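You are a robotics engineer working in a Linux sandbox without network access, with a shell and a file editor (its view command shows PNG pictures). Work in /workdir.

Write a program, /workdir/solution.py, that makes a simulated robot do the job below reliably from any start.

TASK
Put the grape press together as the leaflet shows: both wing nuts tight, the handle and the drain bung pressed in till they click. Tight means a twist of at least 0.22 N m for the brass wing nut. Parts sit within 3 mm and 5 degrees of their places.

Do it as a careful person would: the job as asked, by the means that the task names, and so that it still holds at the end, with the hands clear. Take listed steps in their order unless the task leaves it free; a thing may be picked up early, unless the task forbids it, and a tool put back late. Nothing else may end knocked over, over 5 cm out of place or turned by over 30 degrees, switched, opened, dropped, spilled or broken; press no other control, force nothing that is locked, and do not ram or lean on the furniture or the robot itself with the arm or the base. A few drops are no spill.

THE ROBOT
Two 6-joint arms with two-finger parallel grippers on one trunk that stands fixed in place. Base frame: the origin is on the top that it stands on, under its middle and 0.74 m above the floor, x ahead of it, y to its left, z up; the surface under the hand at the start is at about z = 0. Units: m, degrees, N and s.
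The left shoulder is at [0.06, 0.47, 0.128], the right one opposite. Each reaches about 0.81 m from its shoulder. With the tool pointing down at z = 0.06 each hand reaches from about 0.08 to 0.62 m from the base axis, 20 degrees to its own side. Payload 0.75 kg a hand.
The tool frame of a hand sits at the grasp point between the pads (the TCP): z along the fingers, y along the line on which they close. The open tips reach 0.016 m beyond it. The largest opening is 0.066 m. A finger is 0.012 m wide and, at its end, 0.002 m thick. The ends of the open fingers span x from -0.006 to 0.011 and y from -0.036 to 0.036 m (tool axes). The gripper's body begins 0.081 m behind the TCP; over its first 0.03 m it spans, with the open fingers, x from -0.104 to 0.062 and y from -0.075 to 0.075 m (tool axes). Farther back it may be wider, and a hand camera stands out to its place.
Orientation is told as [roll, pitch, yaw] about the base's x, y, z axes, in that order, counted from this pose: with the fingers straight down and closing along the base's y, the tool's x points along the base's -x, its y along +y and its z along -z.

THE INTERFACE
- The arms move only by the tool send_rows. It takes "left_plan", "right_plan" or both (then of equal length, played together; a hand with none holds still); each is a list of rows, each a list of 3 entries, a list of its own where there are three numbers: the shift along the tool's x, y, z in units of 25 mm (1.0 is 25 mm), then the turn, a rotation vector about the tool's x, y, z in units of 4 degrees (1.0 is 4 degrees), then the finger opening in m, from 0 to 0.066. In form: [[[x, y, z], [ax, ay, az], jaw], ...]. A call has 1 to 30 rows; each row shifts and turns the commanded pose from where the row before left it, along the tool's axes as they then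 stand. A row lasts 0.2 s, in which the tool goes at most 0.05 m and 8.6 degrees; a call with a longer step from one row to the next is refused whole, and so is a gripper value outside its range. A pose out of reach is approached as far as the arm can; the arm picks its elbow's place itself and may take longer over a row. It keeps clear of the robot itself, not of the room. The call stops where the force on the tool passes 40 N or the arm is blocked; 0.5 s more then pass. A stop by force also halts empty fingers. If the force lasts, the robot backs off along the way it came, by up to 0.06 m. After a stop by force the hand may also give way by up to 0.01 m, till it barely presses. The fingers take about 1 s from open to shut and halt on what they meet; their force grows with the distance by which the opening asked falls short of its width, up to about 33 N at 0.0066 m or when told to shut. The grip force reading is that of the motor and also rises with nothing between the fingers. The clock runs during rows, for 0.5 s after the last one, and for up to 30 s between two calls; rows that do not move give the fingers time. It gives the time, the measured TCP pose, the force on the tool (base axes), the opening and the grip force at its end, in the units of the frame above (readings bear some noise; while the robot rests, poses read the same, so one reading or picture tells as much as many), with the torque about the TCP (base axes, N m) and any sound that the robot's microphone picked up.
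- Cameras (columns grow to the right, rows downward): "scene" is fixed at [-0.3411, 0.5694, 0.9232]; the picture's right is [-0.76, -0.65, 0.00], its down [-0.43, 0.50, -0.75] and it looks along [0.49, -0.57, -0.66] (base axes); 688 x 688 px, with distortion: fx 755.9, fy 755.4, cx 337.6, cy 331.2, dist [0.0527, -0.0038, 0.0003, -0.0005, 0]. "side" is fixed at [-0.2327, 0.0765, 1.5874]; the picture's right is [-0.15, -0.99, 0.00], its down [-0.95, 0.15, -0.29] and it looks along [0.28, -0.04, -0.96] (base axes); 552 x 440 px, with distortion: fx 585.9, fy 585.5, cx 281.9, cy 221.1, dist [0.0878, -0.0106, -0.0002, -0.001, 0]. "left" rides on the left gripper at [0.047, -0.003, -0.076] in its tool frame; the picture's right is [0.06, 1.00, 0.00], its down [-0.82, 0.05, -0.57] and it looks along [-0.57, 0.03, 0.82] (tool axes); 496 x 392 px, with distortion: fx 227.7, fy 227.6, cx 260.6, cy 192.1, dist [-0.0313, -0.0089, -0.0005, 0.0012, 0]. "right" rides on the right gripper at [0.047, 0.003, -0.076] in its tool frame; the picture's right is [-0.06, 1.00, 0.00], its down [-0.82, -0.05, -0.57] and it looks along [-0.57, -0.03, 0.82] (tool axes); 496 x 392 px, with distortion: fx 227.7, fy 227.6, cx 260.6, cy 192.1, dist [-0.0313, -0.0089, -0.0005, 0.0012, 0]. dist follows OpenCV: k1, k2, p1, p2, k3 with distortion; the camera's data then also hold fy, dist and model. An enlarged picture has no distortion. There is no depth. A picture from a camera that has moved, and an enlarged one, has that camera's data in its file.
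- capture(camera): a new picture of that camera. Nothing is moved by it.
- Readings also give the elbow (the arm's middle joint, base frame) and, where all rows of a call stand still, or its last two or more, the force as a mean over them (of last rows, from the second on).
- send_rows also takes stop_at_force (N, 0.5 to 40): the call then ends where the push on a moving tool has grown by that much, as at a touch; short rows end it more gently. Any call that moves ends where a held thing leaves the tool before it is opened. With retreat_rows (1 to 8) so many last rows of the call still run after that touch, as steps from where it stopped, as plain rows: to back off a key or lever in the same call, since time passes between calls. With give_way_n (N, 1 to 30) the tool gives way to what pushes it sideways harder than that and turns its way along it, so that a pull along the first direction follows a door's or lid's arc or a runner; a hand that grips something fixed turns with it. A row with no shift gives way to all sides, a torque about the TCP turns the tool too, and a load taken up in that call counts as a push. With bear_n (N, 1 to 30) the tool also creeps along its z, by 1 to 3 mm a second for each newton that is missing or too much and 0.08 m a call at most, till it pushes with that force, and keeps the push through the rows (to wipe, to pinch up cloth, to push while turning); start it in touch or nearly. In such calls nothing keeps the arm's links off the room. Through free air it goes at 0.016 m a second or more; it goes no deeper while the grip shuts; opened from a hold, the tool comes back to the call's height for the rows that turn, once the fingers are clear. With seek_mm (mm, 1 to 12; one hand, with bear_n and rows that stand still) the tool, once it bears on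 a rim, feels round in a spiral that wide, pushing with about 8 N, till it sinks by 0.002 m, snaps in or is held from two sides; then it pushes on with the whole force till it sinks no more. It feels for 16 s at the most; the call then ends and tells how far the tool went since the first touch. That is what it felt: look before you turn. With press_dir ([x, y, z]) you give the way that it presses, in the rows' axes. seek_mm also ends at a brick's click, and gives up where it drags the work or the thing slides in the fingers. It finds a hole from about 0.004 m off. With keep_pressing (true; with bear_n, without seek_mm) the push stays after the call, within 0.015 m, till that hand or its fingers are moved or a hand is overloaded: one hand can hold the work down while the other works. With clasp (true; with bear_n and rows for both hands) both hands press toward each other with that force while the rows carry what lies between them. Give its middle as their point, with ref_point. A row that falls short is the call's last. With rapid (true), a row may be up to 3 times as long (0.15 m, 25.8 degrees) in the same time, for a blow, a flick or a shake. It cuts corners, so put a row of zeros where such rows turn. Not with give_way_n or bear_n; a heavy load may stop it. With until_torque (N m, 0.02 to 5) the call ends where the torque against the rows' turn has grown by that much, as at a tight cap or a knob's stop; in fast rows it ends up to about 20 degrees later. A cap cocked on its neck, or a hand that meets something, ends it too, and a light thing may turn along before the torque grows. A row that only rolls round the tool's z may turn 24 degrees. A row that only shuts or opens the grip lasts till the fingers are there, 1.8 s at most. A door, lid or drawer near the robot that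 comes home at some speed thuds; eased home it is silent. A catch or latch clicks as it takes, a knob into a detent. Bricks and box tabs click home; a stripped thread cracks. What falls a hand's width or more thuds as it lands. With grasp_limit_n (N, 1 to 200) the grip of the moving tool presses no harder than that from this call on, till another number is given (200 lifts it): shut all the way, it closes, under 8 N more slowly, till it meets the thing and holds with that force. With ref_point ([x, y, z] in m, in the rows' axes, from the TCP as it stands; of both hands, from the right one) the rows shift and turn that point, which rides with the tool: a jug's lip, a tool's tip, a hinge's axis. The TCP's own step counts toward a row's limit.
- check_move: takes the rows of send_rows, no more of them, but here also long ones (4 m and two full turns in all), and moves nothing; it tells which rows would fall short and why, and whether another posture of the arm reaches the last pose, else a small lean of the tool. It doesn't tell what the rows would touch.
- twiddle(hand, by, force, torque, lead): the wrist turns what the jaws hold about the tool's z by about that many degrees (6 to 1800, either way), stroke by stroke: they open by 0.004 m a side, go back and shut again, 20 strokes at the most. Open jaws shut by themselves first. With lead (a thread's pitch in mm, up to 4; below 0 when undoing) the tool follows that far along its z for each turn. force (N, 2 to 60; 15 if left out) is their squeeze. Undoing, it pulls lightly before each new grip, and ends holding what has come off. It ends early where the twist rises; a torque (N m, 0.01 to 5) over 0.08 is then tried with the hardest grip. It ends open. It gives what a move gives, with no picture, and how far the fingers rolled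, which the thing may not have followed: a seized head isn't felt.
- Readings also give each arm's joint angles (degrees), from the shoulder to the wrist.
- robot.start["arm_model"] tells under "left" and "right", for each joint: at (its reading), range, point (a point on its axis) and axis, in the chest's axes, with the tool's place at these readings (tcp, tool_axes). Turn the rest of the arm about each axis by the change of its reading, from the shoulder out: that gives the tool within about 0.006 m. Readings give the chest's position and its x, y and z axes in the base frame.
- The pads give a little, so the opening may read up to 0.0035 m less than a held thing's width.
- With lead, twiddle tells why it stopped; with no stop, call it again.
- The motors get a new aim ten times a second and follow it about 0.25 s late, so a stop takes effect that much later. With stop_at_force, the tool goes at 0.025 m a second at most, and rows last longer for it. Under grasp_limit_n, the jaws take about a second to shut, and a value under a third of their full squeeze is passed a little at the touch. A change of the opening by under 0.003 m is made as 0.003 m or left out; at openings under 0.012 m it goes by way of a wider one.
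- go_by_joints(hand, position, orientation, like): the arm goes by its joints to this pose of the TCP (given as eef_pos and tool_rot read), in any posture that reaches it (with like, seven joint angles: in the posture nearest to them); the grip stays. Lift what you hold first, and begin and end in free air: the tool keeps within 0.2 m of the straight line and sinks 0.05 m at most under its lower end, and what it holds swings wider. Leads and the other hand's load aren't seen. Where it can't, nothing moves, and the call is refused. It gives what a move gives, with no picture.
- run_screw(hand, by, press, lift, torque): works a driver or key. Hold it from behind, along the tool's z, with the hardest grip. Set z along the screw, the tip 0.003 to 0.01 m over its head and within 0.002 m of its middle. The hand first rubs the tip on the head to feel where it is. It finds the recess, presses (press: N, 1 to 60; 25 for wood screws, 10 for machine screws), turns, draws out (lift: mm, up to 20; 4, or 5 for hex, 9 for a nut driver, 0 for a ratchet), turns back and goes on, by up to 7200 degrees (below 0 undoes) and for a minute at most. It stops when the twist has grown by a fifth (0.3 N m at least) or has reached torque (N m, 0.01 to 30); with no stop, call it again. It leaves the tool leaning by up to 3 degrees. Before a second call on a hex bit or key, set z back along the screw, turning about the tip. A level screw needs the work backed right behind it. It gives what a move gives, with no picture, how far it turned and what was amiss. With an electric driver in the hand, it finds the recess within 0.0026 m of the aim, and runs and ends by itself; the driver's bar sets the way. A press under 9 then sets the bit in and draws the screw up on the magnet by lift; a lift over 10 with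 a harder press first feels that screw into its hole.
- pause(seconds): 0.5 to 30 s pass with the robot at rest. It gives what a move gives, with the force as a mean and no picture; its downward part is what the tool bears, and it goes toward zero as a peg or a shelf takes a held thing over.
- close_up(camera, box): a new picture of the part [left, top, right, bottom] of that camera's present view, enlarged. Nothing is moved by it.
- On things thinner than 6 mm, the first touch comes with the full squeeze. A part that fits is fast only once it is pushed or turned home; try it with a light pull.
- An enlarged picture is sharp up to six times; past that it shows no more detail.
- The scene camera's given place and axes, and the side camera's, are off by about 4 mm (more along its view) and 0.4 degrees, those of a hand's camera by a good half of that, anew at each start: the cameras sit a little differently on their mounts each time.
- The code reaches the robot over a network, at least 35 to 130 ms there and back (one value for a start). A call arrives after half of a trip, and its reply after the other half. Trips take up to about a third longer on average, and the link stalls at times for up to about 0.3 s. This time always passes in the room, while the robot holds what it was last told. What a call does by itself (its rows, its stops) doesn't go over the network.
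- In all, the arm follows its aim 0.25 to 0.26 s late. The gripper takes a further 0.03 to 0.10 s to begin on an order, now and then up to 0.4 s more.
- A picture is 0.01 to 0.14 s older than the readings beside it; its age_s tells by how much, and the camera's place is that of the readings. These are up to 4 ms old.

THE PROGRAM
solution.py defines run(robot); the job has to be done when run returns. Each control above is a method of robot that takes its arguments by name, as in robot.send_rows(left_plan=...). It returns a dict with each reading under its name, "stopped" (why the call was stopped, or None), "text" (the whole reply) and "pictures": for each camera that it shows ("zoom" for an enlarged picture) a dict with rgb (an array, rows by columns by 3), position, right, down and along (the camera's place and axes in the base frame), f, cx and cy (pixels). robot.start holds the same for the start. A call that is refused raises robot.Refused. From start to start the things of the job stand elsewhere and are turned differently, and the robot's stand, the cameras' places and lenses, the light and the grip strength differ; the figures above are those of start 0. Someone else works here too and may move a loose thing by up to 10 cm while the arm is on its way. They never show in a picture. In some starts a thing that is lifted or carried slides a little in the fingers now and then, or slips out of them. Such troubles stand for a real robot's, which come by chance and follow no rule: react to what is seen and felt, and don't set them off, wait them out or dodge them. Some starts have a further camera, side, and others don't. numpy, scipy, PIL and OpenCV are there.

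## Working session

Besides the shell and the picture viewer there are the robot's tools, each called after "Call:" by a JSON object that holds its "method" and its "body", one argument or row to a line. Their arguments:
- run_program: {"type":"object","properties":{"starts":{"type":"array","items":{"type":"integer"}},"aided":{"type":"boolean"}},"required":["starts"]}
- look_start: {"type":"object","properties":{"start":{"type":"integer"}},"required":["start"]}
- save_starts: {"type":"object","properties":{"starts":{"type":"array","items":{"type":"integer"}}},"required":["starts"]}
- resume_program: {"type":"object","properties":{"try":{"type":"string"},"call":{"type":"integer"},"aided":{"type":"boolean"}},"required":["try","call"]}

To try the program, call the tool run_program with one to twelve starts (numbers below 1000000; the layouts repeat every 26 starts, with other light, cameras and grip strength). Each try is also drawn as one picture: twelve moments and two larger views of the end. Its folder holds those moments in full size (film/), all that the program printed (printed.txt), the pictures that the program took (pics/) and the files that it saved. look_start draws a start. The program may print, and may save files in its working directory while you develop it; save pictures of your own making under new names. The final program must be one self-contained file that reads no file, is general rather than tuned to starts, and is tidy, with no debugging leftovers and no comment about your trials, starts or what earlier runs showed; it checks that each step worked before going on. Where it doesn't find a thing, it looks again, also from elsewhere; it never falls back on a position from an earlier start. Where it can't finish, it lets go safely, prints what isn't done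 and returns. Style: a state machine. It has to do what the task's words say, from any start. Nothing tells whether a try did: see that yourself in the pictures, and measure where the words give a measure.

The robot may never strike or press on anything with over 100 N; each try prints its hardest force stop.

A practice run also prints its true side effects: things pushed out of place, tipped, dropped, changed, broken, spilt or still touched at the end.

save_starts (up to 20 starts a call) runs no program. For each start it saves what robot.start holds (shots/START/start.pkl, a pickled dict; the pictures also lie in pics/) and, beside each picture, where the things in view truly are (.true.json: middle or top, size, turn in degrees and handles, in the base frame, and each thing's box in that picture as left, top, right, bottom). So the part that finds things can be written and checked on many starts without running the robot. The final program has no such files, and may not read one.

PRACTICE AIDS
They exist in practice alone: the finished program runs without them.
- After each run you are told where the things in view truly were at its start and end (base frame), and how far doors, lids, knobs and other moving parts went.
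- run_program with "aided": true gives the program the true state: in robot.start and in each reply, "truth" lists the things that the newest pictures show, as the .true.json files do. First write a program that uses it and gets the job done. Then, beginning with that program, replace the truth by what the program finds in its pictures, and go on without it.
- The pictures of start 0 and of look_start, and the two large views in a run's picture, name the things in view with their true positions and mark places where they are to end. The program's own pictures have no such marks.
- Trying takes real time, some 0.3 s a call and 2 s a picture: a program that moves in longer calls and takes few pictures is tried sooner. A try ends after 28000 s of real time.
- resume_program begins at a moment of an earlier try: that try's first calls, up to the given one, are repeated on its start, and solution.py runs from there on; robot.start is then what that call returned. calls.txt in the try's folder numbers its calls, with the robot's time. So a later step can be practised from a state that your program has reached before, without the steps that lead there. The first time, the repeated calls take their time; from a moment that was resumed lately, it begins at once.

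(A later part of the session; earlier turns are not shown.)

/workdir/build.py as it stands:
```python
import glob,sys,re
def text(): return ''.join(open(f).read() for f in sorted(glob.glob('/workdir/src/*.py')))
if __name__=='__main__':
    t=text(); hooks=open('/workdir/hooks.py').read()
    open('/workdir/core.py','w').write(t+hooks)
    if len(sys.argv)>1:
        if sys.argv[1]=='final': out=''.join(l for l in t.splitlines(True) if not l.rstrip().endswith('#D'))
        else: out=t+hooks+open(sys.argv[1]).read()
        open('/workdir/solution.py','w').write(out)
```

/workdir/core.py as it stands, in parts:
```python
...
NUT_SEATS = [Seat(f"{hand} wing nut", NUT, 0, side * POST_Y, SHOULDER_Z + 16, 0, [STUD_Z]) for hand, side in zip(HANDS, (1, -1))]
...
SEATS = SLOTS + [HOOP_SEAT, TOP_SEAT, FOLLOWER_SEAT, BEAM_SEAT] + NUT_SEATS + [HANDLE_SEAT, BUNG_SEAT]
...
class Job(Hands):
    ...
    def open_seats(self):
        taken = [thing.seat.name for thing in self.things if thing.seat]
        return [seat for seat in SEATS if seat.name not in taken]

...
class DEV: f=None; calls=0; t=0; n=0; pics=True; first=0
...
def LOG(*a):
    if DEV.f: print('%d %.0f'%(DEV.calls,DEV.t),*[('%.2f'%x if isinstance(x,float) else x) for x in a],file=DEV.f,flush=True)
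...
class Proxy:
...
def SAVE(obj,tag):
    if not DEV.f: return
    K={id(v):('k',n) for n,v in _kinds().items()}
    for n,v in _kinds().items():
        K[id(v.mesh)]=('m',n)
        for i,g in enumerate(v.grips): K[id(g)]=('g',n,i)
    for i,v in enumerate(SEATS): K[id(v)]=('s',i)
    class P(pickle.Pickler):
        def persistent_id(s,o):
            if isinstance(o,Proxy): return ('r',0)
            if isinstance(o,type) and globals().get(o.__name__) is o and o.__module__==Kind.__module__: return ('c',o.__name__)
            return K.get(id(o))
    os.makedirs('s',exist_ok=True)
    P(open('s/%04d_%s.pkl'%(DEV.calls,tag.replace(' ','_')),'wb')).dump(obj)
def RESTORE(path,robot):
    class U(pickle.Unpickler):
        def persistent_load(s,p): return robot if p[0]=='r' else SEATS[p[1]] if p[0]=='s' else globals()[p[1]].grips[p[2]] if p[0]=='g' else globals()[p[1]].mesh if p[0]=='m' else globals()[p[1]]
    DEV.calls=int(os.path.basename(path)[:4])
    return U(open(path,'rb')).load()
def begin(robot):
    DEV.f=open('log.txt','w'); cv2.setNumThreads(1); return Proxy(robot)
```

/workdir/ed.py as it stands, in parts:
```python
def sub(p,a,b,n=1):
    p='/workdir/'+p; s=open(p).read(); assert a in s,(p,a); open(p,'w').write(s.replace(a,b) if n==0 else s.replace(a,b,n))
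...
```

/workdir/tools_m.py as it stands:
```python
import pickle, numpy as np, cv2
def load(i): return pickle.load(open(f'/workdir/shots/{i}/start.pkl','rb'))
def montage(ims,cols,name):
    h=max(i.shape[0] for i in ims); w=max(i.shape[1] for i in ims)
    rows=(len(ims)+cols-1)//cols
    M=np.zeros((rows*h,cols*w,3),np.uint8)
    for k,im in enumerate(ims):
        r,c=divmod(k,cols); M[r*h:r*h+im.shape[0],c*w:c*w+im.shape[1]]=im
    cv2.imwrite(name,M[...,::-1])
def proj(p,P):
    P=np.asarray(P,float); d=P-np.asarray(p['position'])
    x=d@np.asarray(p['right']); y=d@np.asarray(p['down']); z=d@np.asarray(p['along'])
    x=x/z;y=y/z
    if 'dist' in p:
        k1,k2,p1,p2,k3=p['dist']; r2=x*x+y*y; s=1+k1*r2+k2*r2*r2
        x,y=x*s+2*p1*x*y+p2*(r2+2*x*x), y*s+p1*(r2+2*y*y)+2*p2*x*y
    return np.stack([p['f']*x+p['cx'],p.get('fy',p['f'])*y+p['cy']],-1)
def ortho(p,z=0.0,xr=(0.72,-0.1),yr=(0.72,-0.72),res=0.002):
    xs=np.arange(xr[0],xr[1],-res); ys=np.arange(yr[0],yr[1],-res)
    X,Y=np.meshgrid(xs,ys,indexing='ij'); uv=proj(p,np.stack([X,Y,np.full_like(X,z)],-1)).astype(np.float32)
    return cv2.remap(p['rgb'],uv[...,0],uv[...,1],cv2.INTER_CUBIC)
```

```bash
cd /workdir && cat src/i_plan.py src/j_hands.py src/k_job.py
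```

```text
# ---------------------------------------------------------------- planning a transfer

BACK_OFF, LIFT = 0.04, 0.028
NEVER = 1e3


class Stop:
    """A place to take or leave a thing: its pose, and the postures backed off from it, at it, and with it lifted."""

    def __init__(self, cost=NEVER, T=None, back=None, at=None, lifted=None):
        self.cost, self.T, self.back, self.at, self.lifted = cost, T, back, at, lifted


def near(solids, point, reach=0.4):
    return [s for s in solids if np.all(s.low < point + reach) and np.all(s.high > point - reach)]


def reachable_stops(arm, grip, poses, lift):
    for T in poses:
        tool = T @ grip.T
        for at in arm.postures(tool) if tool[2, 2] < 0.1 else ():
            back = arm.posture_near(tool @ pose(-Z * BACK_OFF), at)
            lifted = arm.posture_near(raised(tool, lift), at, 60 * DEG)
            if back is not None and lifted is not None:
                cost = max(map(arm.strain, (back, at, lifted)))
                if cost < 5:
                    yield Stop(cost, T, back, at, lifted)


def best_stop(arm, grip, poses, lift, solids, opening):
    """The easiest stop for a thing at one of the poses among the solids."""
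    best, open_hand, shut_hand = Stop(), hand_balls(opening), hand_balls(grip.width)
    for stop in sorted(reachable_stops(arm, grip, poses, lift), key=lambda stop: stop.cost):
        if stop.cost >= best.cost:
            break
        tool = stop.T @ grip.T
        sweep = [arm_balls(arm, q, open_hand) for q in np.linspace(stop.at, stop.back, 4)]
        sweep += [arm_balls(arm, arm.solve(raised(tool, s * lift), stop.at + s * (stop.lifted - stop.at)), shut_hand)
                  for s in np.linspace(0, 1, 2 + int(lift / 0.02))[1:]]
        room = min(gaps(sweep, near(solids, tool[:3, 3]), 0.01, floor=-0.005).min(), gaps(sweep[:1], []).min() * 3)
        stop.cost += (max(0.0, 0.009 - room) / 0.004) ** 2
        if room > 1.5 * MM and stop.cost < best.cost:
            best = stop
    return best


class Transfer:
    """One arm's way to bring a thing from where it is to another stop."""

    def __init__(self, arm, thing, grip, take, leave):
        self.arm, self.thing, self.grip, self.take, self.leave = arm, thing, grip, take, leave
        self.cost = grip.cost + take.cost + leave.cost
        if self.cost < NEVER:
            self.cost += 0.05 * travel_time(arm, take.lifted, leave.lifted)


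def cheapest(options):
    return min(options, key=lambda option: option.cost)


class Planner(Cell):
    """Chooses the arm, the grip and the postures for a transfer."""

    def ways(self, kind):
        return [(arm, grip) for arm in self.arms for grip in kind.grips]

    def takes(self, thing, T=None, without=()):
        """For each arm and grip, the stop that takes a thing."""
        poses, solids = thing.kind.alike(thing.T if T is None else T), self.solids(thing, *without)
        return [best_stop(arm, grip, poses, LIFT, solids, grip.opening) for arm, grip in self.ways(thing.kind)]

    def leaves(self, seat, solids):
        """For each arm and grip, the stop that leaves a part at its seat."""
        poses = seat.kind.alike(self.base.T @ seat.T)
        return [best_stop(arm, grip, poses, seat.lift, solids, grip.release) for arm, grip in self.ways(seat.kind)]

    def transfer(self, thing, takes, leaves):
        return cheapest(Transfer(arm, thing, grip, take, leave)
                        for (arm, grip), take, leave in zip(self.ways(thing.kind), takes, leaves))

    def spots(self, thing, least):
        """Resting poses for a part on free places of the bench, with the room around each."""
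        kind, found = thing.kind, []
        solids = self.solids(thing) + [tube(125, 0, 200).moved(self.base.T)]
        yaws = np.arange(0, 360 // kind.turns, 45) if kind.turns else np.arange(0, 360, 45) if kind is BUNG else [0]
        for x, y, yaw in itertools.product(np.arange(0.04, 0.54, 0.03), np.arange(-0.54, 0.55, 0.03), yaws):
            found.append(flat_pose(x, y, yaw * DEG) @ kind.rests[0])
        balls = kind.balls[::max(1, len(kind.balls) // 60)]
        room = np.min([gaps([balls_at(raised(T, z), balls) for T in found], solids, 0.05, -1) for z in (-0.035, 0, 0.035)], 0)
        return [(T, gap) for T, gap in zip(found, room) if gap > least]

    def relay(self, thing, leaves, least=0.02):
        """A transfer to a place on the bench from which one of the stops `leaves` is within reach."""
        takes, ways, best, least_cost = self.takes(thing), self.ways(thing.kind), None, NEVER
        arms = [cheapest(Transfer(arm, thing, grip, stop, stop) for (arm, grip), stop in zip(ways, stops)).arm
                for stops in (takes, leaves)]

        def guess(spot):
            reach = [norm(spot[0][:2, 3] - arm.shoulder[:2]) for arm in arms]
            return max(0.48, *reach) + max(0.0, 0.27 - min(reach)) - 2 * spot[1] + 0.05 * norm(spot[0][:2, 3] - thing.T[:2, 3])
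        for index, (T, room) in enumerate(sorted(self.spots(thing, least), key=guess)[:150]):
            stops = self.takes(thing, T)
            first, second = self.transfer(thing, takes, stops), self.transfer(thing, stops, leaves)
            cost = first.cost + second.cost + (0.05 - room) / 0.02
            if cost < least_cost:
                best, least_cost = first, cost
            if least_cost < 1.5 + index / 8:
                break
        return best, least_cost

    def crowds(self, beam):
        """Whether the loose beam reaches over or close to the press or another part."""
        others = [s for thing in self.things if thing is not beam and thing.kind.grips for s in thing.solids()]
        shadow = [balls_at(raised(beam.T, z), BEAM.balls) for z in (-0.04, 0)]
        return gaps(shadow, others + self.base.solids(), floor=-1).min() < 0.02

    def share_out(self, seats):
        """The transfer for the first of some like seats that leaves easy parts for the others, and that seat's stops."""
        things, leaves = self.loose(seats[0].kind), []
        solids = self.solids(*things[:len(things) == 1])
        for seat in seats:
            leaves.append(self.leaves(seat, solids))
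            solids = solids + [solid.moved(self.base.T @ seat.T) for solid in seat.kind.solids]
        options = [[self.transfer(thing, takes, stops) for stops in leaves]
                   for thing, takes in ((thing, self.takes(thing)) for thing in things)]
        rows, columns = linear_sum_assignment([[min(option.cost, 12) for option in row] for row in options])
        LOG('share', [(options[r][k].arm.hand[0], STAVE.grips.index(options[r][k].grip) if seats[0].kind is STAVE else 0, round(min(options[r][k].cost, 99), 1)) for k, r in sorted(zip(columns, rows))])  #D
        return options[rows[np.argmin(columns)]][0], leaves[0]


def carried_balls(kind, hold, width):
    return np.vstack([hand_balls(width), balls_at(hold, kind.balls)])


# ---------------------------------------------------------------- taking, carrying and leaving things

class Setback(Exception):
    """A step did not go as planned."""


class Hands(Planner):
    """The moves that all steps share.  One arm works at a time while the other waits at home."""

    def __init__(self, robot):
        super().__init__(robot)
        self.held = self.hold = self.holder = None

    def balls(self, arm, jaw=None):
        if self.holder is arm:
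            return carried_balls(self.held.kind, self.hold, arm.width)
        return np.vstack([hand_balls(arm.jaw), hand_balls(arm.jaw if jaw is None else jaw)])

    def route(self, arm, q, jaw=None):
        path = free_path(arm, arm.q, q, self.balls(arm, jaw), self.solids(self.held))
        if path is None:
            raise Setback("no free path")
        return path

    def travel(self, arm, path, jaw=None):
        room = path_gaps(arm, path, self.balls(arm, jaw), self.solids(self.held))
        if jaw is not None:
            arm.jaw = jaw
        arm.follow(path, np.clip(room / 0.025, 0.25, 1.0))

    def go(self, arm, q, jaw=None):
        self.travel(arm, self.route(arm, q, jaw), jaw)

    def move(self, arm, q, jaw=None):
        for other in self.arms:
            if other is not arm and np.abs(other.q - self.home(other)).max() > 5 * DEG:
                self.go(other, self.home(other), OPEN)
        self.go(arm, q, jaw)

    def line(self, arm, T, speed=0.3, **options):
        path = arm.straight(arm.q, T, 0.005)
        if path is None:
            raise Setback("out of reach")
        arm.follow(path, speed, **options)

    # looking closely

    def close_photo(self, arm, points, margin):
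        """An enlarged picture around some points."""
        local = place(inverse(arm.camera(arm.reading)), points)
        uv, size = arm.lens.pixels(local), arm.lens.size
        pad = margin * arm.lens.f[0] / max(0.05, local[:, 2].mean())
        low, high = np.clip(uv.min(0) - pad, 0, size), np.clip(uv.max(0) + pad, 0, size)
        half = size / 2 * max(0.2, ((high - low) / size).max())
        if half[0] > 0.42 * size[0]:
            return arm.photo()
        centre = np.clip((low + high) / 2, half, size - half)
        return arm.photo(np.r_[centre - half, centre + half])

    def refit(self, arm, thing, shift=4.0, lean=0.8):
        """Fits a resting thing anew in a close picture."""
        kind = thing.kind
        picture = self.close_photo(arm, place(thing.T, kind.balls[:, :3]), 3 * shift * MM)
        view, fits = self.view(picture, self.blockers(thing)), []
        for T in [thing.T] if thing.T[2, 2] > 0.7 else [thing.T, spun(thing.T, thing.centre, math.pi)]:
            cov = spread((shift, shift, 1.2), (lean, lean, max(1.5, 0.04 * shift / kind.radius)))
            fits.append(find_pose(kind.mesh, T, about(cov, T[:3, 3] - thing.centre), [view]))
        fit = max(fits, key=lambda fit: fit.share)
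        LOG('refit', kind.name, f6(offset(thing.T, fit.T)), fit.share, fit.count)  #D
        SHOW('refit ' + kind.name, view, (kind.mesh, fit.T))  #D
        if fit.share < 0.4 or fit.count < 40:
            raise Setback(f"the {kind.name} is not where it was")
        thing.T = fit.T

    def see_hold(self, arm):
        """Measures how the held thing sits in the fingers."""
        kind = self.held.kind
        picture = self.close_photo(arm, place(arm.tool @ self.hold, kind.balls[:, :3]), 0.012)
        view, tool = self.view(picture, self.blockers(self.held)), arm.forward(picture.reading + arm.offsets)
        cov = about(spread((2, 0.7, 2), (1.5, 4, 1.5)), self.hold[:3, 3] - PINCH * MM)
        fit = find_pose(kind.mesh, tool @ self.hold, turned(cov, tool[:3, :3]), [view])
        LOG('hold', kind.name, f6(offset(self.hold, inverse(tool) @ fit.T)), fit.share, fit.count, 'sd', f6(np.sqrt(np.diag(turned(fit.cov, tool[:3, :3].T)))), 'w', arm.width * 1e3)  #D
        SHOW('hold ' + kind.name, view, (kind.mesh, fit.T))  #D
        if fit.share < 0.35 or fit.count < 40:
            raise Setback(f"the {kind.name} has slipped")
        self.hold = inverse(tool) @ fit.T

    def open_view(self, arm, path):
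        """The index of the last posture on a path at which nothing hides the held thing from the camera."""
        points = place(inverse(arm.mount) @ self.hold, self.held.kind.balls[:, :3])
        points = points[arm.lens.inside(arm.lens.pixels(points)) & (points[:, 2] > 0.02)]
        hiding = []
        for q in path:
            view = View(arm.lens, arm.forward(q) @ arm.mount, self.blockers(self.held))
            hiding.append(hidden(points * (1 + 0.03 / np.linalg.norm(points, axis=1, keepdims=True)), view.blockers).sum())
        return len(path) - 1 - int(np.argmin(hiding[::-1]))

    def see_base(self, arm):
        """The base's pose as this arm finds it from where it stands."""
        picture = arm.photo()
        blockers = self.blockers(self.base, self.held)
        if self.holder is arm:
            blockers.append((self.held.kind.mesh, arm.tool @ self.hold))
        view, calibration = self.view(picture, blockers), self.calibration
        prior = calibration.base
        fit = fit_pose(BASE.mesh, prior, calibration.doubt(arm, picture.reading) + spread(0.8, 0.15), [view])
        LOG('base', f6(offset(prior, fit.T)), fit.share, fit.count, 'sd', f6(np.sqrt(np.diag(fit.cov))))  #D
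        SHOW('base', view, (BASE.mesh, fit.T))  #D
        return fit.T if fit.share > 0.4 and fit.count > 80 else prior

    # taking and leaving

    def grasp(self, arm, thing, grip, stop):
        self.move(arm, stop.back, grip.opening)
        self.refit(arm, thing)
        thing.T = min(thing.kind.alike(thing.T), key=lambda T: norm(offset(T, stop.T)[3:]))
        if not thing.kind.turns:
            thing.T = thing.T @ flat_pose(0, 0, yaw_of(inverse(thing.T) @ stop.T))
        if norm(offset(thing.T, stop.T)[3:]) > 20 * DEG:
            raise Setback(f"the {thing.kind.name} lies another way")
        tool = thing.T @ grip.T
        arm.settle(tool @ pose(-Z * BACK_OFF), tolerance=1.5 * MM, tries=1)
        self.line(arm, tool)
        LOG('at', f6(offset(tool, arm.tool)), 'q', arm.q / DEG)  #D
        arm.settle(tool, tolerance=0.7 * MM, tries=2)
        before = arm.tool
        arm.set_jaw(0)
        LOG('shut', f6(offset(tool, arm.tool)), arm.width * 1e3, arm.reply[arm.hand + '_finger_force'])  #D
        if not max(1 * MM, grip.width - 4.5 * MM) < arm.width < grip.width + 2 * MM:
            raise Setback(f"the fingers missed the {thing.kind.name}")
        hold = inverse(before) @ thing.T
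        pinched = place(grip.T, PINCH * MM)
        hold[1, 3] -= place(hold, pinched)[1]
        self.held, self.hold, self.holder = thing, hold, arm
        arm.load = thing.kind.mass, place(hold, thing.kind.centre)
        self.line(arm, raised(arm.tool, LIFT))

    def posture_for(self, arm, T, q):
        """The posture near q that puts the held thing at the pose T."""
        found = arm.posture_near(T @ inverse(self.hold), q)
        if found is None:
            raise Setback("out of reach")
        return found

    def bring(self, arm, T, speed, **options):
        """Moves the held thing straight to the pose T, and tells how far above that it has stayed."""
        self.line(arm, T @ inverse(self.hold), speed, **options)
        return place(arm.tool @ self.hold, self.held.kind.centre)[2] - place(T, self.held.kind.centre)[2]

    def let_go(self, arm, opening):
        self.held.T = arm.tool @ self.hold
        self.held = self.holder = arm.load = None
        arm.follow([arm.q, arm.q], learn=False, relax=False)
        arm.set_jaw(opening)
        self.line(arm, arm.tool @ pose(-Z * BACK_OFF), 0.4)


# ---------------------------------------------------------------- the state machine

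SEATS = SLOTS + [HOOP_SEAT, TOP_SEAT, FOLLOWER_SEAT, BEAM_SEAT] + NUT_SEATS + [HANDLE_SEAT, BUNG_SEAT]
SEARCH_STEPS = [(0, 0), (0, 0)] + [(r * math.cos(2.4 * k), r * math.sin(2.4 * k)) for k, r in enumerate(np.linspace(1.2, 3, 10))]


class Job(Hands):
    """Each state is a method that returns the next state."""

    def __init__(self, robot):
        super().__init__(robot)
        self.state, self.seat, self.plan = "look", None, None

    def open_seats(self):
        taken = [thing.seat.name for thing in self.things if thing.seat]
        return [seat for seat in SEATS if seat.name not in taken]

    def look(self):
        self.rise()
        self.go_high(self.arms[1], self.home(self.arms[1]))
        for arm in self.arms:
            self.survey(arm, SURVEY_SPOTS)
            self.go_high(arm, self.home(arm))
        self.pictures += [self.fixed_photo(name) for name in self.fixed_cameras]
        self.find_base()
        for arm in self.arms:
            self.calibrate(arm)
            self.go_high(arm, self.home(arm))
        self.find_things()
        LOG('found', [(t.kind.name, t.centre.round(3).tolist()) for t in self.things if t.kind is not STAVE])  #D
        return "choose"

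    def choose(self):
        seats = self.open_seats()
        if not seats:
            return "done"
        self.seat = seats[0]
        for beam in self.loose(BEAM):
            if self.seat is not BEAM_SEAT and self.crowds(beam):
                self.plan, _ = self.relay(beam, self.leaves(BEAM_SEAT, self.solids(beam)), 0.025)
                if self.plan:
                    self.seat = None
                    return "take"
        self.plan, leaves = self.share_out([seat for seat in seats if seat.kind is self.seat.kind])
        if self.plan.cost > 6:
            first, cost = self.relay(self.plan.thing, leaves)
            if cost + 2 < self.plan.cost:
                self.plan, self.seat = first, None
        if self.plan.cost >= NEVER:
            raise Setback(f"no way to fit the {self.seat.name}")
        return "take"

    def take(self):
        plan = self.plan
        LOG('==', self.seat.name if self.seat else 'relay ' + plan.thing.kind.name, plan.arm.hand, 'grip', plan.thing.kind.grips.index(plan.grip), plan.cost, plan.leave.T[:3, 3])  #D
        self.grasp(plan.arm, plan.thing, plan.grip, plan.take)
        return "insert" if self.seat else "put_down"

    def put_down(self):
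        arm, stop = self.plan.arm, self.plan.leave
        self.see_hold(arm)
        self.go(arm, self.posture_for(arm, raised(stop.T, LIFT), stop.lifted))
        self.see_hold(arm)
        self.bring(arm, raised(stop.T, 5 * MM), 0.3)
        left = self.bring(arm, raised(stop.T, -4 * MM), 0.12, learn=False)
        LOG('down', left * 1e3)  #D
        self.let_go(arm, self.plan.grip.opening)
        self.plan.thing.T = stop.T
        return "choose"

    def insert(self):
        arm, stop, seat = self.plan.arm, self.plan.leave, self.seat
        in_base = inverse(self.base.T) @ stop.T
        path = self.route(arm, stop.lifted)
        path = path[:self.open_view(arm, path) + 1]
        for aside in SEARCH_STEPS:
            self.travel(arm, path)
            self.see_hold(arm)
            self.go(arm, self.posture_for(arm, raised(stop.T, seat.lift), stop.lifted))
            goal = self.see_base(arm) @ in_base
            goal = pose(goal[:3, 3], stop.T[:3, :3])
            if self.lower(arm, seat, goal, np.r_[aside, 0] * MM):
                return "release"
            self.bring(arm, raised(goal, seat.lift), 0.3, learn=False)
            path = self.route(arm, path[-1])
        raise Setback(f"the {seat.name} does not go in")

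    def lower(self, arm, seat, goal, aside):
        """Lowers the held part past each height at which it may catch; tells whether it got all the way down."""
        points = place(self.hold, seat.kind.balls[:, :3])
        err = lambda: f6(offset(goal, arm.tool @ self.hold))  #D
        arm.settle(raised(shifted(goal, aside), seat.gates[0] + 3 * MM) @ inverse(self.hold), points, 0.6 * MM)
        LOG('over', err())  #D
        for gate in seat.gates:
            if gate is not seat.gates[0]:
                self.bring(arm, raised(goal, gate + 3 * MM), 0.25, learn=False)
            left = self.bring(arm, raised(shifted(goal, aside), gate - 6 * MM), 0.12, learn=False)
            LOG('gate %.0f' % (gate * 1e3), err())  #D
            if 3 * MM < left < 4.5 * MM:
                left = self.bring(arm, raised(goal, gate - 10 * MM), 0.12, learn=False) - 4 * MM
                LOG('more', err())  #D
            if left > 3 * MM:
                return False
        left = self.bring(arm, raised(goal, -3 * MM), 0.2, learn=False) - 3 * MM
        LOG('down', err())  #D
        return left < 4 * MM

    def release(self):
        arm, thing = self.plan.arm, self.plan.thing
        self.let_go(arm, self.plan.grip.release)
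        thing.seat, thing.T = self.seat, self.plan.leave.T
        self.refit(arm, thing, 1.5, 1.5)
        LOG('seated', f6(offset(self.plan.leave.T, thing.T)))  #D
        thing.T = self.plan.leave.T
        return "choose"
```

```bash
cd /workdir && cat x_4.py; cat dev.py; cat mv.py; cat ed.py; cat py; cat tmp/p3.py; nproc; free -g
```

```text
def run(robot):
    robot=begin(robot); c=Job(robot)
    try:
        while c.state!='done':
            if c.state=='choose':
                SAVE(c,'%d'%(len(SEATS)-len(c.open_seats())))
                if c.open_seats()[0] is HOOP_SEAT: break
            c.state=getattr(c,c.state)()
    except Exception: LOG(traceback.format_exc())
from core import *
from tools_m import montage, load
import pickle
np.set_printoptions(precision=2,suppress=True,linewidth=200)
def overlay(pic,placed,scale=1,blockers=(),gamma=0.75,spacing=3.,crop=None):
    """placed: (mesh, T in camera)"""
    im=(255*(pic.rgb/255.)**gamma).astype(np.uint8)
    if scale!=1: im=cv2.resize(im,None,fx=scale,fy=scale,interpolation=cv2.INTER_CUBIC)
    tri=triangles_in_view(list(placed)+list(blockers)); al=[]
    for m,T in placed:
        o=Outline(pic,m,T,tri,spacing=spacing/scale,limit=4000)
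        uv=(pic.pixels(place(T,o.points))+.5)*scale-.5; al.append(uv)
        for u in np.round(uv).astype(int): cv2.circle(im,(int(u[0]),int(u[1])),0,(0,255,255),-1)
    if crop is not None:
        al=np.vstack(al)
        if len(al):
            lo=np.maximum(al.min(0)-crop,0).astype(int); hi=(al.max(0)+crop).astype(int); im=im[lo[1]:hi[1],lo[0]:hi[0]]
    return im
def fitsize(im,s): 
    k=s/max(im.shape[:2]); return cv2.resize(im,None,fx=k,fy=k,interpolation=cv2.INTER_AREA if k<1 else cv2.INTER_CUBIC)
def fit_dims(maker,d,free,views,sig=(12,8,5,3,2,1.5,1,1),verbose=True,dsig=5.):
    """views: list of [picture, T_world_obj(list), prior sigma(6)]; pose nudge per view"""
    d=dict(d); d0=dict(d); X=[np.zeros(6) for v in views]; nf=len(free)
    for sg in sig:
        m=maker(d); dm=[(maker({**d,k:d[k]+0.05}).corners-m.corners)/0.05 for k in free]
        rows=[]
        for i,(pic,T,pr) in enumerate(views):
            Ci=inverse(pic.camera); Tc=Ci@nudged(T,X[i]); o=Outline(pic,m,Tc,triangles_in_view([(m,Tc)]),limit=1500)
            if len(o)==0: continue
            uv=pic.pixels(place(Tc,o.points)); c,w=edge_candidates(pic,o,uv,int(max(3,2.5*sg)))
            J=np.zeros((len(o),nf+6*len(views)))
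            for k in range(nf):
                e=m.edges[o.edge]; dp=dm[k][e[:,0]]*(1-o.share[:,None])+dm[k][e[:,1]]*o.share[:,None]
                J[:,k]=((pic.pixels(place(Tc,o.points+dp*0.01))-uv)*o.normal).sum(1)/0.01
            for k in range(6):
                v=X[i].copy(); v[k]+=1e-5
                J[:,nf+6*i+k]=((pic.pixels(place(Ci@nudged(T,v),o.points))-uv)*o.normal).sum(1)/1e-5
            rows.append((J,c,w))
        J,c,w=(np.concatenate(a) for a in zip(*rows))
        P=np.r_[np.full(nf,1/dsig**2),np.concatenate([1/np.array(v[2])**2 for v in views])]; x0=np.r_[[d[k]-d0[k] for k in free],np.concatenate(X)]
        dx=np.zeros(len(P))
        for it in range(8):
            r=c-(J@dx)[:,None]; p=w*np.exp(-.5*(r/sg)**2); p/=p.sum(1,keepdims=True)+0.15; W=p.sum(1); t=(p*c).sum(1)
            H=J.T@(J*W[:,None])/(4*sg**2)+np.diag(P); dx=np.linalg.solve(H,J.T@t/(4*sg**2)-P*x0)
        for k,n in enumerate(free): d[n]+=dx[k]
        for i in range(len(views)): X[i]+=dx[nf+6*i:nf+6*i+6]
    sd=np.sqrt(np.diag(np.linalg.inv(H)))
    if verbose: print(', '.join(f'{n}={d[n]:.1f}({sd[k]:.1f})' for k,n in enumerate(free)),' inl %.2f'%W.mean())
    return d,[nudged(v[1],x) for v,x in zip(views,X)]
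class Fake:
    def __init__(self,start): self.start=start
def survey_cell(s):
    import glob
    d=pickle.load(open(glob.glob(f'/workdir/runs/012_start{s}/survey.pkl')[0],'rb'))
    c=Cell(Fake(d['start']))
    for a,m,v in zip(c.arms,d['mounts'],d['x'][:24].reshape(2,12)): a.nominal_mount=m; a.offsets=v[:6]; a.mount_error=v[6:]
    c.calibration=Calibration(c.arms,d['base'])
    c.pictures=[unraw(r,c) for r in d['pics']]
    return c
def unraw(r,c):
    p=Picture(r,r['camera'])
    if r['hand']: p.arm=c.arms[HANDS.index(r['hand'])]; p.reading=r['reading']; p.width=r['width']
    return p
def bright(rgb,g=.7): return (255*(rgb/255.)**g).astype(np.uint8)
def found_cell(s):
    import os
    f=f'/workdir/tmp/things_{s}.pkl'
    if not os.path.exists(f):
        c=survey_cell(s); c.find_things()
        pickle.dump((c.robot.start,[(a.nominal_mount,a.offsets,a.mount_error) for a in c.arms],[([n for n,v in globals().items() if v is t.kind and n.isupper()][0],t.T) for t in c.things]),open(f,'wb'))
    st,A,th=pickle.load(open(f,'rb')); c=Job(Fake(st))
    for a,v in zip(c.arms,A): a.nominal_mount,a.offsets,a.mount_error=v
    c.things=[Thing(globals()[n],T) for n,T in th]; c.base=c.things[0]; c.calibration=Calibration(c.arms,c.base.T)
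    return c
LAY=[2,3,5,6,7,9,12,14,16,19,22,23]
def shot(f):
    z=np.load(f); d=dict(rgb=cv2.imdecode(z['jpg'],1),f=z['f'][0],fy=z['f'][1],cx=z['c'][0],cy=z['c'][1])
    if len(z['dist']): d['dist']=z['dist']
    p=Picture(d,z['cam'],z['white']); p.width=float(z['width']); p.tool=z['tool']; return p,z['Ts']
def shots(pat):
    import glob; return [shot(f) for f in sorted(glob.glob('/workdir/runs/'+pat+'.npz'))]
import sys,glob,cv2,numpy as np
from tools_m import montage
# mv.py run cols size pattern...
run=sys.argv[1]; cols=int(sys.argv[2]); size=int(sys.argv[3]); fs=[]
for p in sys.argv[4:]: fs+=sorted(glob.glob(f'/workdir/runs/{run}/v/{p}*.jpg'))
ims=[]
for f in fs:
    im=cv2.imread(f)[...,::-1]; k=size/im.shape[1]; im=cv2.resize(im,None,fx=k,fy=k,interpolation=cv2.INTER_AREA if k<1 else cv2.INTER_CUBIC).copy()
    cv2.putText(im,f.split('/')[-3][:3]+'.'+f.split('/')[-3][9:]+' '+f.split('/')[-1][:-4],(3,12),0,.42,(0,0,255),1); ims.append(im)
montage(ims,cols,'/workdir/tmp/a.png'); print(len(ims))
def sub(p,a,b,n=1):
    p='/workdir/'+p; s=open(p).read(); assert a in s,(p,a); open(p,'w').write(s.replace(a,b) if n==0 else s.replace(a,b,n))
def between(p,a,b,new):
    """replace from the start of a up to the start of b (b=None: end of file)"""
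    p='/workdir/'+p; s=open(p).read(); i=s.index(a); j=len(s) if b is None else s.index(b,i+1); open(p,'w').write(s[:i]+new+s[j:])
#!/bin/bash
cd /workdir; PYTHONPATH=/workdir:$PYTHONPATH exec python3 "$@"
from dev import *
import core,time
for s in LAY:
    c=found_cell(s); t=time.time(); out=[]
    while c.open_seats() and len(out)<30:
        t0=time.time()
        try: c.choose()
        except Setback as e:
            out.append('FAIL '+str(e)); th=c.plan.thing; th.seat=c.seat; th.T=c.base.T@c.seat.T; continue
        p=c.plan; p.thing.T=p.leave.T; p.thing.seat=c.seat
        if c.seat is None: out.append('[relay %s %s%d %.1f (%.2f,%.2f) %.0fs]'%(p.thing.kind.name,p.arm.hand[0],p.thing.kind.grips.index(p.grip),p.cost,*p.leave.T[:2,3],time.time()-t0))
        elif c.seat.kind is not STAVE or p.cost>3.5: out.append('%s %s%d %.1f'%(c.seat.name[:4],p.arm.hand[0],p.thing.kind.grips.index(p.grip),p.cost))
    print(s,'%.0fs'%(time.time()-t),' | '.join(out))
2
               total        used        free      shared  buff/cache   available
Mem:               3           0           3           0           0           3
Swap:              0           0           0
```

View /workdir/start0/pics/000_scene.png

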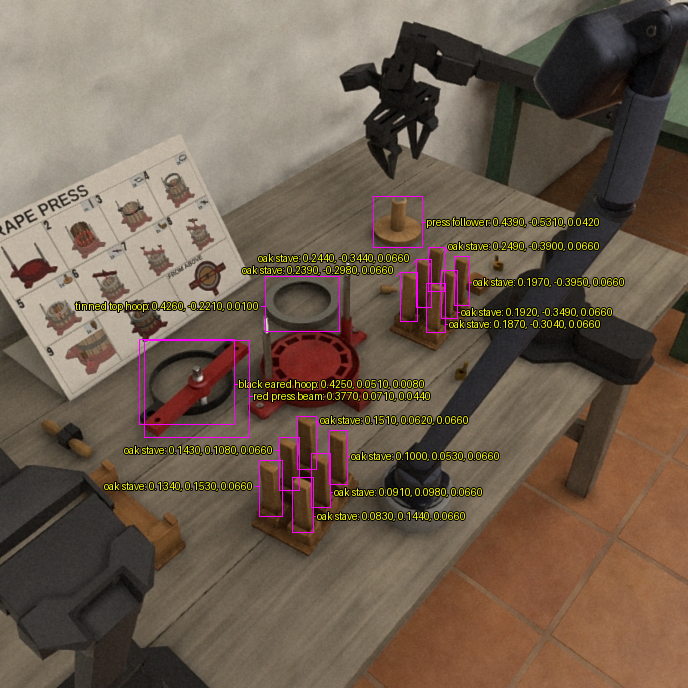

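```bash
cd /workdir && ls tmp | head -100; ls runs; ls runs/016_start2; tail -30 runs/016_start2/log.txt; ls runs/016_start2/s; cat x_2.py
```

```text
a.png
an1.py
an2.py
b.png
c1.py
cams.pkl
cand.pkl
corr.pkl
d1.py
d2.py
e1.py
e2.py
e3.py
e4.py
f1.py
f2.py
f3.py
f4.py
f5.py
f6.py
f7.py
found_12.pkl
found_2.pkl
g1.py
g2.py
g3.py
g4.py
h1.py
h1p.py
l1.py
m0.png
m12.png
m18.png
m24.png
m6.png
meds.pkl
o1.py
o1.txt
o2.txt
p1.py
p2.py
p3.py
s0.png
s1.py
s14.png
s2.py
s3.py
t1.py
things_12.pkl
things_14.pkl
things_16.pkl
things_19.pkl
things_2.pkl
things_22.pkl
things_23.pkl
things_3.pkl
things_5.pkl
things_6.pkl
things_7.pkl
things_9.pkl
003_start0
004_start0
005_start0
005_start26
006_start23
006_start5
006_start8
007_start1
007_start4
007_start8
007_start9
008_start0
008_start1
009_start4
010_start4
011_start4
012_start12
012_start14
012_start16
012_start19
012_start2
012_start22
012_start23
012_start3
012_start5
012_start6
012_start7
012_start9
013_start4
014_start4
015_start4
016_start2
016_start4
016_start6
016_start9
017_start4
018_start4
calls.txt
film
film.png
log.txt
pics
printed.txt
s
solution.py
v
270 501 base [1.1 1.0 -0.2|-0.0 0.0 0.0] 0.65 128 sd [0.2 0.3 0.3|0.2 0.2 0.1]
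271 502 over [0.4 0.2 22.0|0.0 0.0 -0.0]
272 504 gate 18 [-0.3 0.7 11.9|0.1 0.0 -0.1]
273 506 down [0.6 3.8 0.6|0.7 -0.2 -0.1]
277 510 refit stave [0.6 -0.9 0.9|-0.3 0.2 0.3] 0.66 453
277 510 seated [0.6 -0.9 0.9|-0.3 0.2 0.3]
277 510 share [('r', 2, np.float64(0.9)), ('r', 2, np.float64(0.9))]
277 510 == stave 11 right grip 2 0.88 [ 0.24 -0.12  0.01]
279 515 refit stave [0.2 -0.6 0.1|0.1 0.5 0.0] 0.59 401
281 519 at [-0.1 -0.5 -1.7|-0.2 0.4 0.0] q [ 25.75 -24.88 134.97  -3.51  63.7   26.73]
283 521 shut [0.1 0.2 -0.2|0.0 -0.0 -0.0] 10.90 33.20
286 529 hold stave [-0.9 0.2 0.3|0.2 -0.3 0.1] 0.61 408 sd [0.1 0.1 0.2|0.1 0.1 0.2] w 10.90
288 534 base [0.2 1.0 0.4|-0.0 0.1 -0.2] 0.60 257 sd [0.1 0.2 0.3|0.2 0.2 0.1]
291 538 over [-0.1 0.8 21.8|0.1 0.0 -0.1]
292 540 gate 18 [-0.1 -0.1 12.3|-0.1 0.0 -0.0]
293 542 down [0.6 1.0 0.2|0.2 -0.1 -0.1]
297 546 refit stave [0.8 0.5 1.4|-0.1 0.1 -0.2] 0.67 393
297 546 seated [0.8 0.5 1.4|-0.1 0.1 -0.2]
297 546 share [('r', 2, np.float64(0.9))]
297 546 == stave 12 right grip 2 0.87 [ 0.35 -0.11  0.01]
299 551 refit stave [0.9 -0.5 0.1|0.1 0.5 0.1] 0.58 403
301 555 at [-1.1 -0.3 -0.7|0.1 0.1 -0.0] q [ 36.04 -20.53 131.38  -4.64  63.09  37.46]
304 559 shut [-0.4 -0.3 0.6|0.1 0.2 -0.2] 10.90 32.80
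307 565 hold stave [-1.1 0.7 0.3|-0.1 -0.3 0.1] 0.56 407 sd [0.1 0.1 0.2|0.1 0.1 0.2] w 10.90
309 570 base [0.6 0.2 -1.0|-0.0 0.0 -0.0] 0.47 175 sd [0.2 0.3 0.4|0.2 0.2 0.1]
312 574 over [0.5 -0.5 21.4|-0.1 0.0 0.1]
313 576 gate 18 [-0.0 0.9 13.7|0.1 -0.0 0.1]
314 578 down [1.3 1.8 0.9|0.2 -0.2 0.0]
318 582 refit stave [-0.1 -0.7 0.8|-0.0 0.2 0.3] 0.61 395
318 582 seated [-0.1 -0.7 0.8|-0.0 0.2 0.3]
0068_0.pkl
0088_1.pkl
0109_2.pkl
0130_3.pkl
0160_4.pkl
0179_5.pkl
0200_6.pkl
0221_7.pkl
0241_8.pkl
0260_9.pkl
0277_10.pkl
0297_11.pkl
0318_12.pkl

def run(robot):
    robot=begin(robot); c=RESTORE('/workdir/runs/013_start4/s/0159_stave.pkl',robot)
    for a in c.arms: a.push=None
    arm,k,gi=c.arms[0],3,2; opts=[]
    seat=pose(R=rot_z(SLOT_ANGLES[k]))@pose(np.array([SLOT_RADIUS,0,SLOT_FLOOR_Z])*MM)
    for k in (1,4):
      seat=pose(R=rot_z(SLOT_ANGLES[k]))@pose(np.array([SLOT_RADIUS,0,SLOT_FLOOR_Z])*MM)
      for th in c.all(STAVE,False):
        for g in (STAVE.grips[gi],STAVE.grips[gi+5]):
            a=best_stop(arm,STAVE,g,th.T,.026,c.solids(th))
            for S in (seat,seat@flat_pose(0,0,math.pi)):
                b=a and best_stop(arm,STAVE,g,c.base.T@S,.024,c.solids(th),least=0)
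                if b: opts.append((Transfer(arm,th,g,S,a,b)))
    p=min(opts,key=lambda p:p.cost); LOG('== slot',p.goal[:3,3]*1e3,arm.hand,p.cost)
    c.take(arm,p.thing,p.grip,p.take,.026)
    c.move(arm,p.leave.lifted); SAVE(c,'over')
    def measure():
        c.see_hold(arm); B=c.see_base(arm); return B@p.goal
    for mode in ('plain','seek'):
      for d in ([(0,0),(1.2,0),(-1.2,0),(0,1.2),(0,-1.2),(2.2,0),(-2.2,0),(0,2.2),(0,-2.2)] if mode=='plain' else [(3,0),(-3,0),(0,3),(0,-3),(2.5,2.5)]):
        goal=measure(); aim=goal@pose(np.r_[d,0]*MM)
        def err(): return f6(offset(np.eye(4),inverse(goal)@arm.tool@c.hold))
        arm.settle(raised(aim,.021)@inverse(c.hold),c.hold[:3,3],.5*MM,3); LOG('##',mode,d,'over',err())
        if mode=='plain':
            c.line(arm,raised(aim,.010)@inverse(c.hold),.12,learn=False); LOG('z10',err(),arm.force)
            pic=c.close_photo(arm,place(arm.tool@c.hold,[[0,0,0],[0,0,.01]]),.02); SHOW('foot',c.view(pic),(STAVE.mesh,arm.tool@c.hold),(BASE.mesh,goal@inverse(p.goal)))
        else:
            t=DEV.t
            r=robot.send_rows(left_plan=[[[0,0,0],[0,0,0],0]]*2,bear_n=6,seek_mm=5,press_dir=(arm.tool[:3,:3].T@-UP).tolist()); arm.read(r)
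            LOG('seek',err(),DEV.t-t,[l for l in r['text'].split('\n') if not l.startswith(('left_','right_','chest','t:'))])
            arm.take_aim()
        c.line(arm,raised(arm.tool,.026-(arm.tool@c.hold-goal)[2,3]),.3,learn=False)
        c.line(arm,raised(goal,.026)@inverse(c.hold),.3)
```

```bash
cd /workdir && head -5 runs/018_start4/calls.txt; tail -3 runs/018_start4/calls.txt; head -3 runs/018_start4/log.txt; tail -3 runs/018_start4/log.txt; tail -3 runs/016_start2/calls.txt
cat >> hooks.py <<'EOF'
def RESUME(robot):
    """the saved state whose time is nearest to robot.start's"""
    t=robot.start['t']; best=None
    for l in open('/workdir/tmp/states.txt'):
        f,tt,w=l.split()
        d=abs(float(tt)-t)+100*abs(float(w)-robot.start['left_eef_pos'][0]-robot.start['right_eef_pos'][1])
        if os.path.exists(f) and (best is None or d<=best[0]): best=(d,f)
    LOG('resume',best); c=RESTORE(best[1],robot)
    for a in c.arms: a.robot=robot
    return c
EOF
python3 - <<'EOF'
from ed import *
sub('hooks.py',"    P(open('s/%04d_%s.pkl'%(DEV.calls,tag.replace(' ','_')),'wb')).dump(obj)\n","""    f=os.path.abspath('s/%04d_%s.pkl'%(DEV.calls,tag.replace(' ','_')))
    P(open(f,'wb')).dump(obj); r=max((a.reply for a in obj.arms),key=lambda r:r['t'])
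    open('states.txt','a').write('%s %.2f %.4f\\n'%(os.path.basename(f),r['t'],r['left_eef_pos'][0]+r['right_eef_pos'][1]))
""")
sub('hooks.py',"""    for l in open('/workdir/tmp/states.txt'):
        f,tt,w=l.split()
""","""    for d0,l in [(os.path.dirname(p),l) for p in sorted(glob.glob('/workdir/runs/*/states.txt')) for l in open(p)]:
        f,tt,w=l.split(); f=d0+'/s/'+f
""")
EOF
python3 build.py; cat > tmp/mk.py <<'EOF'
from dev import *
import core
for d in glob.glob('/workdir/runs/016_*'):
    o=open(d+'/states.txt','w')
    for f in sorted(glob.glob(d+'/s/*.pkl')):
        c=RESTORE(f,None); r=max((a.reply for a in c.arms),key=lambda r:r['t'])
        o.write('%s %.2f %.4f\n'%(os.path.basename(f),r['t'],r['left_eef_pos'][0]+r['right_eef_pos'][1]))
    o.close()
EOF
./py tmp/mk.py; tail -n2 runs/016_*/states.txt
```

```text
1 1.4 s send_rows
2 2.1 s go_by_joints
3 5.7 s pause
4 5.8 s capture
5 7.2 s send_rows
394 745.2 s send_rows
395 747.0 s send_rows
396 748.4 s send_rows
144 0 share [('l', 2, np.float64(0.9)), ('l', 2, np.float64(0.3)), ('l', 3, np.float64(0.4)), ('r', 2, np.float64(0.8)), ('r', 4, np.float64(0.6)), ('r', 2, np.float64(0.3)), ('l', 2, np.float64(0.9)), ('r', 2, np.float64(1.1))]
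144 0 == stave 5 left grip 2 0.86 [0.34 0.04 0.01]
148 296 refit stave [0.3 0.7 0.7|-0.0 -0.1 -0.0] 0.58 403
389 734 hold stave [-1.4 -0.2 0.2|0.1 -0.8 -0.1] 0.64 405 sd [0.1 0.1 0.2|0.1 0.1 0.2] w 10.80
391 736 base [0.2 -0.6 -0.9|0.0 -0.0 -0.0] 0.65 330 sd [0.1 0.2 0.2|0.2 0.1 0.1]
394 745 ## 2.50 [ 1.41 -1.41] [1.0 -1.3 20.4|0.1 0.2 0.0] [0.0 -0.8 10.1|0.1 0.2 0.1] IN
316 580.4 s send_rows
317 582.4 s send_rows
318 582.5 s close_up
==> runs/016_start2/states.txt <==
0297_11.pkl 546.20 0.1951
0318_12.pkl 582.40 0.1967

==> runs/016_start4/states.txt <==
0327_11.pkl 580.50 -0.1979
0355_12.pkl 624.60 0.2888

==> runs/016_start6/states.txt <==
0319_11.pkl 599.50 -0.1979
0346_12.pkl 651.70 0.1235

==> runs/016_start9/states.txt <==
0366_11.pkl 672.30 0.3782
0387_12.pkl 708.40 0.3772
```

```bash
cd /workdir && cat > x_7.py <<'EOF'

def run(robot):
    robot=begin(robot); c=RESUME(robot); first=True
    try:
        while c.state!='done':
            if c.state=='choose':
                if not first: SAVE(c,'%d'%(len(SEATS)-len(c.open_seats())))
                if c.open_seats()[0] is STOP_AT: break
            first=False
            c.state=getattr(c,c.state)()
    except Exception: LOG(traceback.format_exc())
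STOP_AT=NUT_SEATS[0]
EOF
python3 build.py x_7.py
```

```text
(no output)
```

Call:
{"method": "resume_program", "body": {
  "try": "016_start4",
  "call": 355
}}

```text
start 4: the program ran to its end; ended at 648 s after 9 calls; force stops 0; side effects: gp low is still touched; picture: runs/019_start4/film.png
truly, at the start (base frame, m): oak stave middle [0.191, 0.203, 0.066], turned -94.0 degrees; oak stave middle [0.243, 0.199, 0.066], turned -94.0 degrees; oak stave middle [0.187, 0.157, 0.066], turned -94.0 degrees; oak stave middle [0.239, 0.153, 0.066], turned -94.0 degrees; oak stave middle [0.184, 0.111, 0.066], turned -94.0 degrees; oak stave middle [0.236, 0.107, 0.066], turned -94.0 degrees; oak stave middle [0.206, -0.203, 0.066], turned -92.0 degrees; oak stave middle [0.258, -0.205, 0.066], turned -92.0 degrees; oak stave middle [0.205, -0.249, 0.066], turned -92.0 degrees; oak stave middle [0.257, -0.251, 0.066], turned -92.0 degrees; oak stave middle [0.203, -0.295, 0.066], turned -92.0 degrees; oak stave middle [0.255, -0.297, 0.066], turned -92.0 degrees; black eared hoop middle [0.411, 0.115, 0.008], turned -82.0 degrees; tinned top hoop middle [0.398, -0.189, 0.01], turned -97.0 degrees; press follower middle [0.315, -0.401, 0.042], turned -87.0 degrees; red press beam middle [0.39, 0.488, 0.044], turned -154.0 degrees
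truly, at the end (base frame, m): oak stave middle [0.336, 0.041, 0.07], turned -135.0 degrees; oak stave middle [0.239, -0.015, 0.07], turned -165.0 degrees; oak stave middle [0.254, 0.041, 0.07], turned -45.0 degrees; oak stave middle [0.254, -0.041, 0.07], turned -135.0 degrees; oak stave middle [0.28, 0.056, 0.07], turned -75.0 degrees; oak stave middle [0.31, 0.056, 0.07], turned -105.0 degrees; oak stave middle [0.28, -0.054, 0.07], turned -105.0 degrees; oak stave middle [0.336, -0.041, 0.07], turned -45.0 degrees; oak stave middle [0.239, 0.015, 0.07], turned -15.0 degrees; oak stave middle [0.374, -0.088, 0.017], turned -80.0 degrees; oak stave middle [0.351, 0.015, 0.07], turned -164.0 degrees; oak stave middle [0.31, -0.054, 0.07], turned 105.0 degrees; black eared hoop middle [0.295, 0.012, 0.185], turned -91.0 degrees; tinned top hoop middle [0.398, -0.189, 0.01], turned -97.0 degrees; press follower middle [0.315, -0.401, 0.042], turned -87.0 degrees; red press beam middle [0.39, 0.488, 0.044], turned -154.0 degrees
```

```bash
cd /workdir && cat runs/019_start4/log.txt; tail -12 runs/016_start4/log.txt; ./py mv.py 019_start4 3 496 ''
```

```text
0 0 resume (3.1100000000000207, '/workdir/runs/016_start4/s/0355_12.pkl')
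355 0 share [('l', 0, np.float64(0.9))]
355 0 == eared hoop left grip 0 0.92 [ 0.3  -0.    0.06]
358 636 refit eared hoop [1.0 -1.6 1.0|-0.6 0.2 -0.2] 0.43 700
360 640 at [0.6 0.2 -0.2|-0.1 0.0 0.1] q [-26.8   17.71 115.99 -48.21  36.    91.69]
361 641 shut [1.6 0.3 -0.1|-0.1 -0.3 0.2] 25.80 33.50
364 648 hold eared hoop [7.5 -1.1 2.0|0.2 4.6 0.1] 0.21 623 sd [0.1 0.4 0.1|0.2 0.0 0.2] w 25.70
364 648 Traceback (most recent call last):
  File "solution.py", line 1980, in run
    c.state=getattr(c,c.state)()
            ~~~~~~~~~~~~~~~~~~^^
  File "solution.py", line 1869, in insert
    self.see_hold(arm)
    ~~~~~~~~~~~~~^^^^^
  File "solution.py", line 1719, in see_hold
    raise Setback(f"the {kind.name} has slipped")
<run_path>.Setback: the eared hoop has slipped

332 592 shut [0.2 0.8 -0.8|-0.2 0.1 0.1] 10.80 33.10
335 598 hold stave [-0.1 -0.6 -0.1|0.5 -0.2 -0.4] 0.62 405 sd [0.1 0.1 0.2|0.1 0.1 0.2] w 10.80
337 600 base [0.5 -0.4 -0.7|-0.0 0.0 0.0] 0.44 175 sd [0.2 0.3 0.4|0.2 0.2 0.1]
340 605 over [-0.2 -0.4 20.7|-0.1 0.0 0.1]
341 606 gate 18 [1.2 0.7 18.5|0.4 -0.3 -0.0]
344 610 hold stave [2.3 2.0 2.3|-1.2 1.1 -0.8] 0.62 415 sd [0.1 0.1 0.2|0.0 0.1 0.2] w 10.80
346 612 base [0.6 -0.6 -0.3|-0.0 0.0 0.0] 0.48 168 sd [0.2 0.3 0.4|0.2 0.2 0.1]
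349 617 over [0.3 0.3 22.4|0.0 -0.1 0.3]
350 619 gate 18 [-0.7 0.1 11.5|0.1 0.2 -0.1]
351 620 down [0.9 1.8 0.6|0.5 -0.3 -0.1]
355 625 refit stave [0.1 -1.1 0.9|0.1 0.4 -0.1] 0.62 385
355 625 seated [0.1 -1.1 0.9|0.1 0.4 -0.1]
2
```

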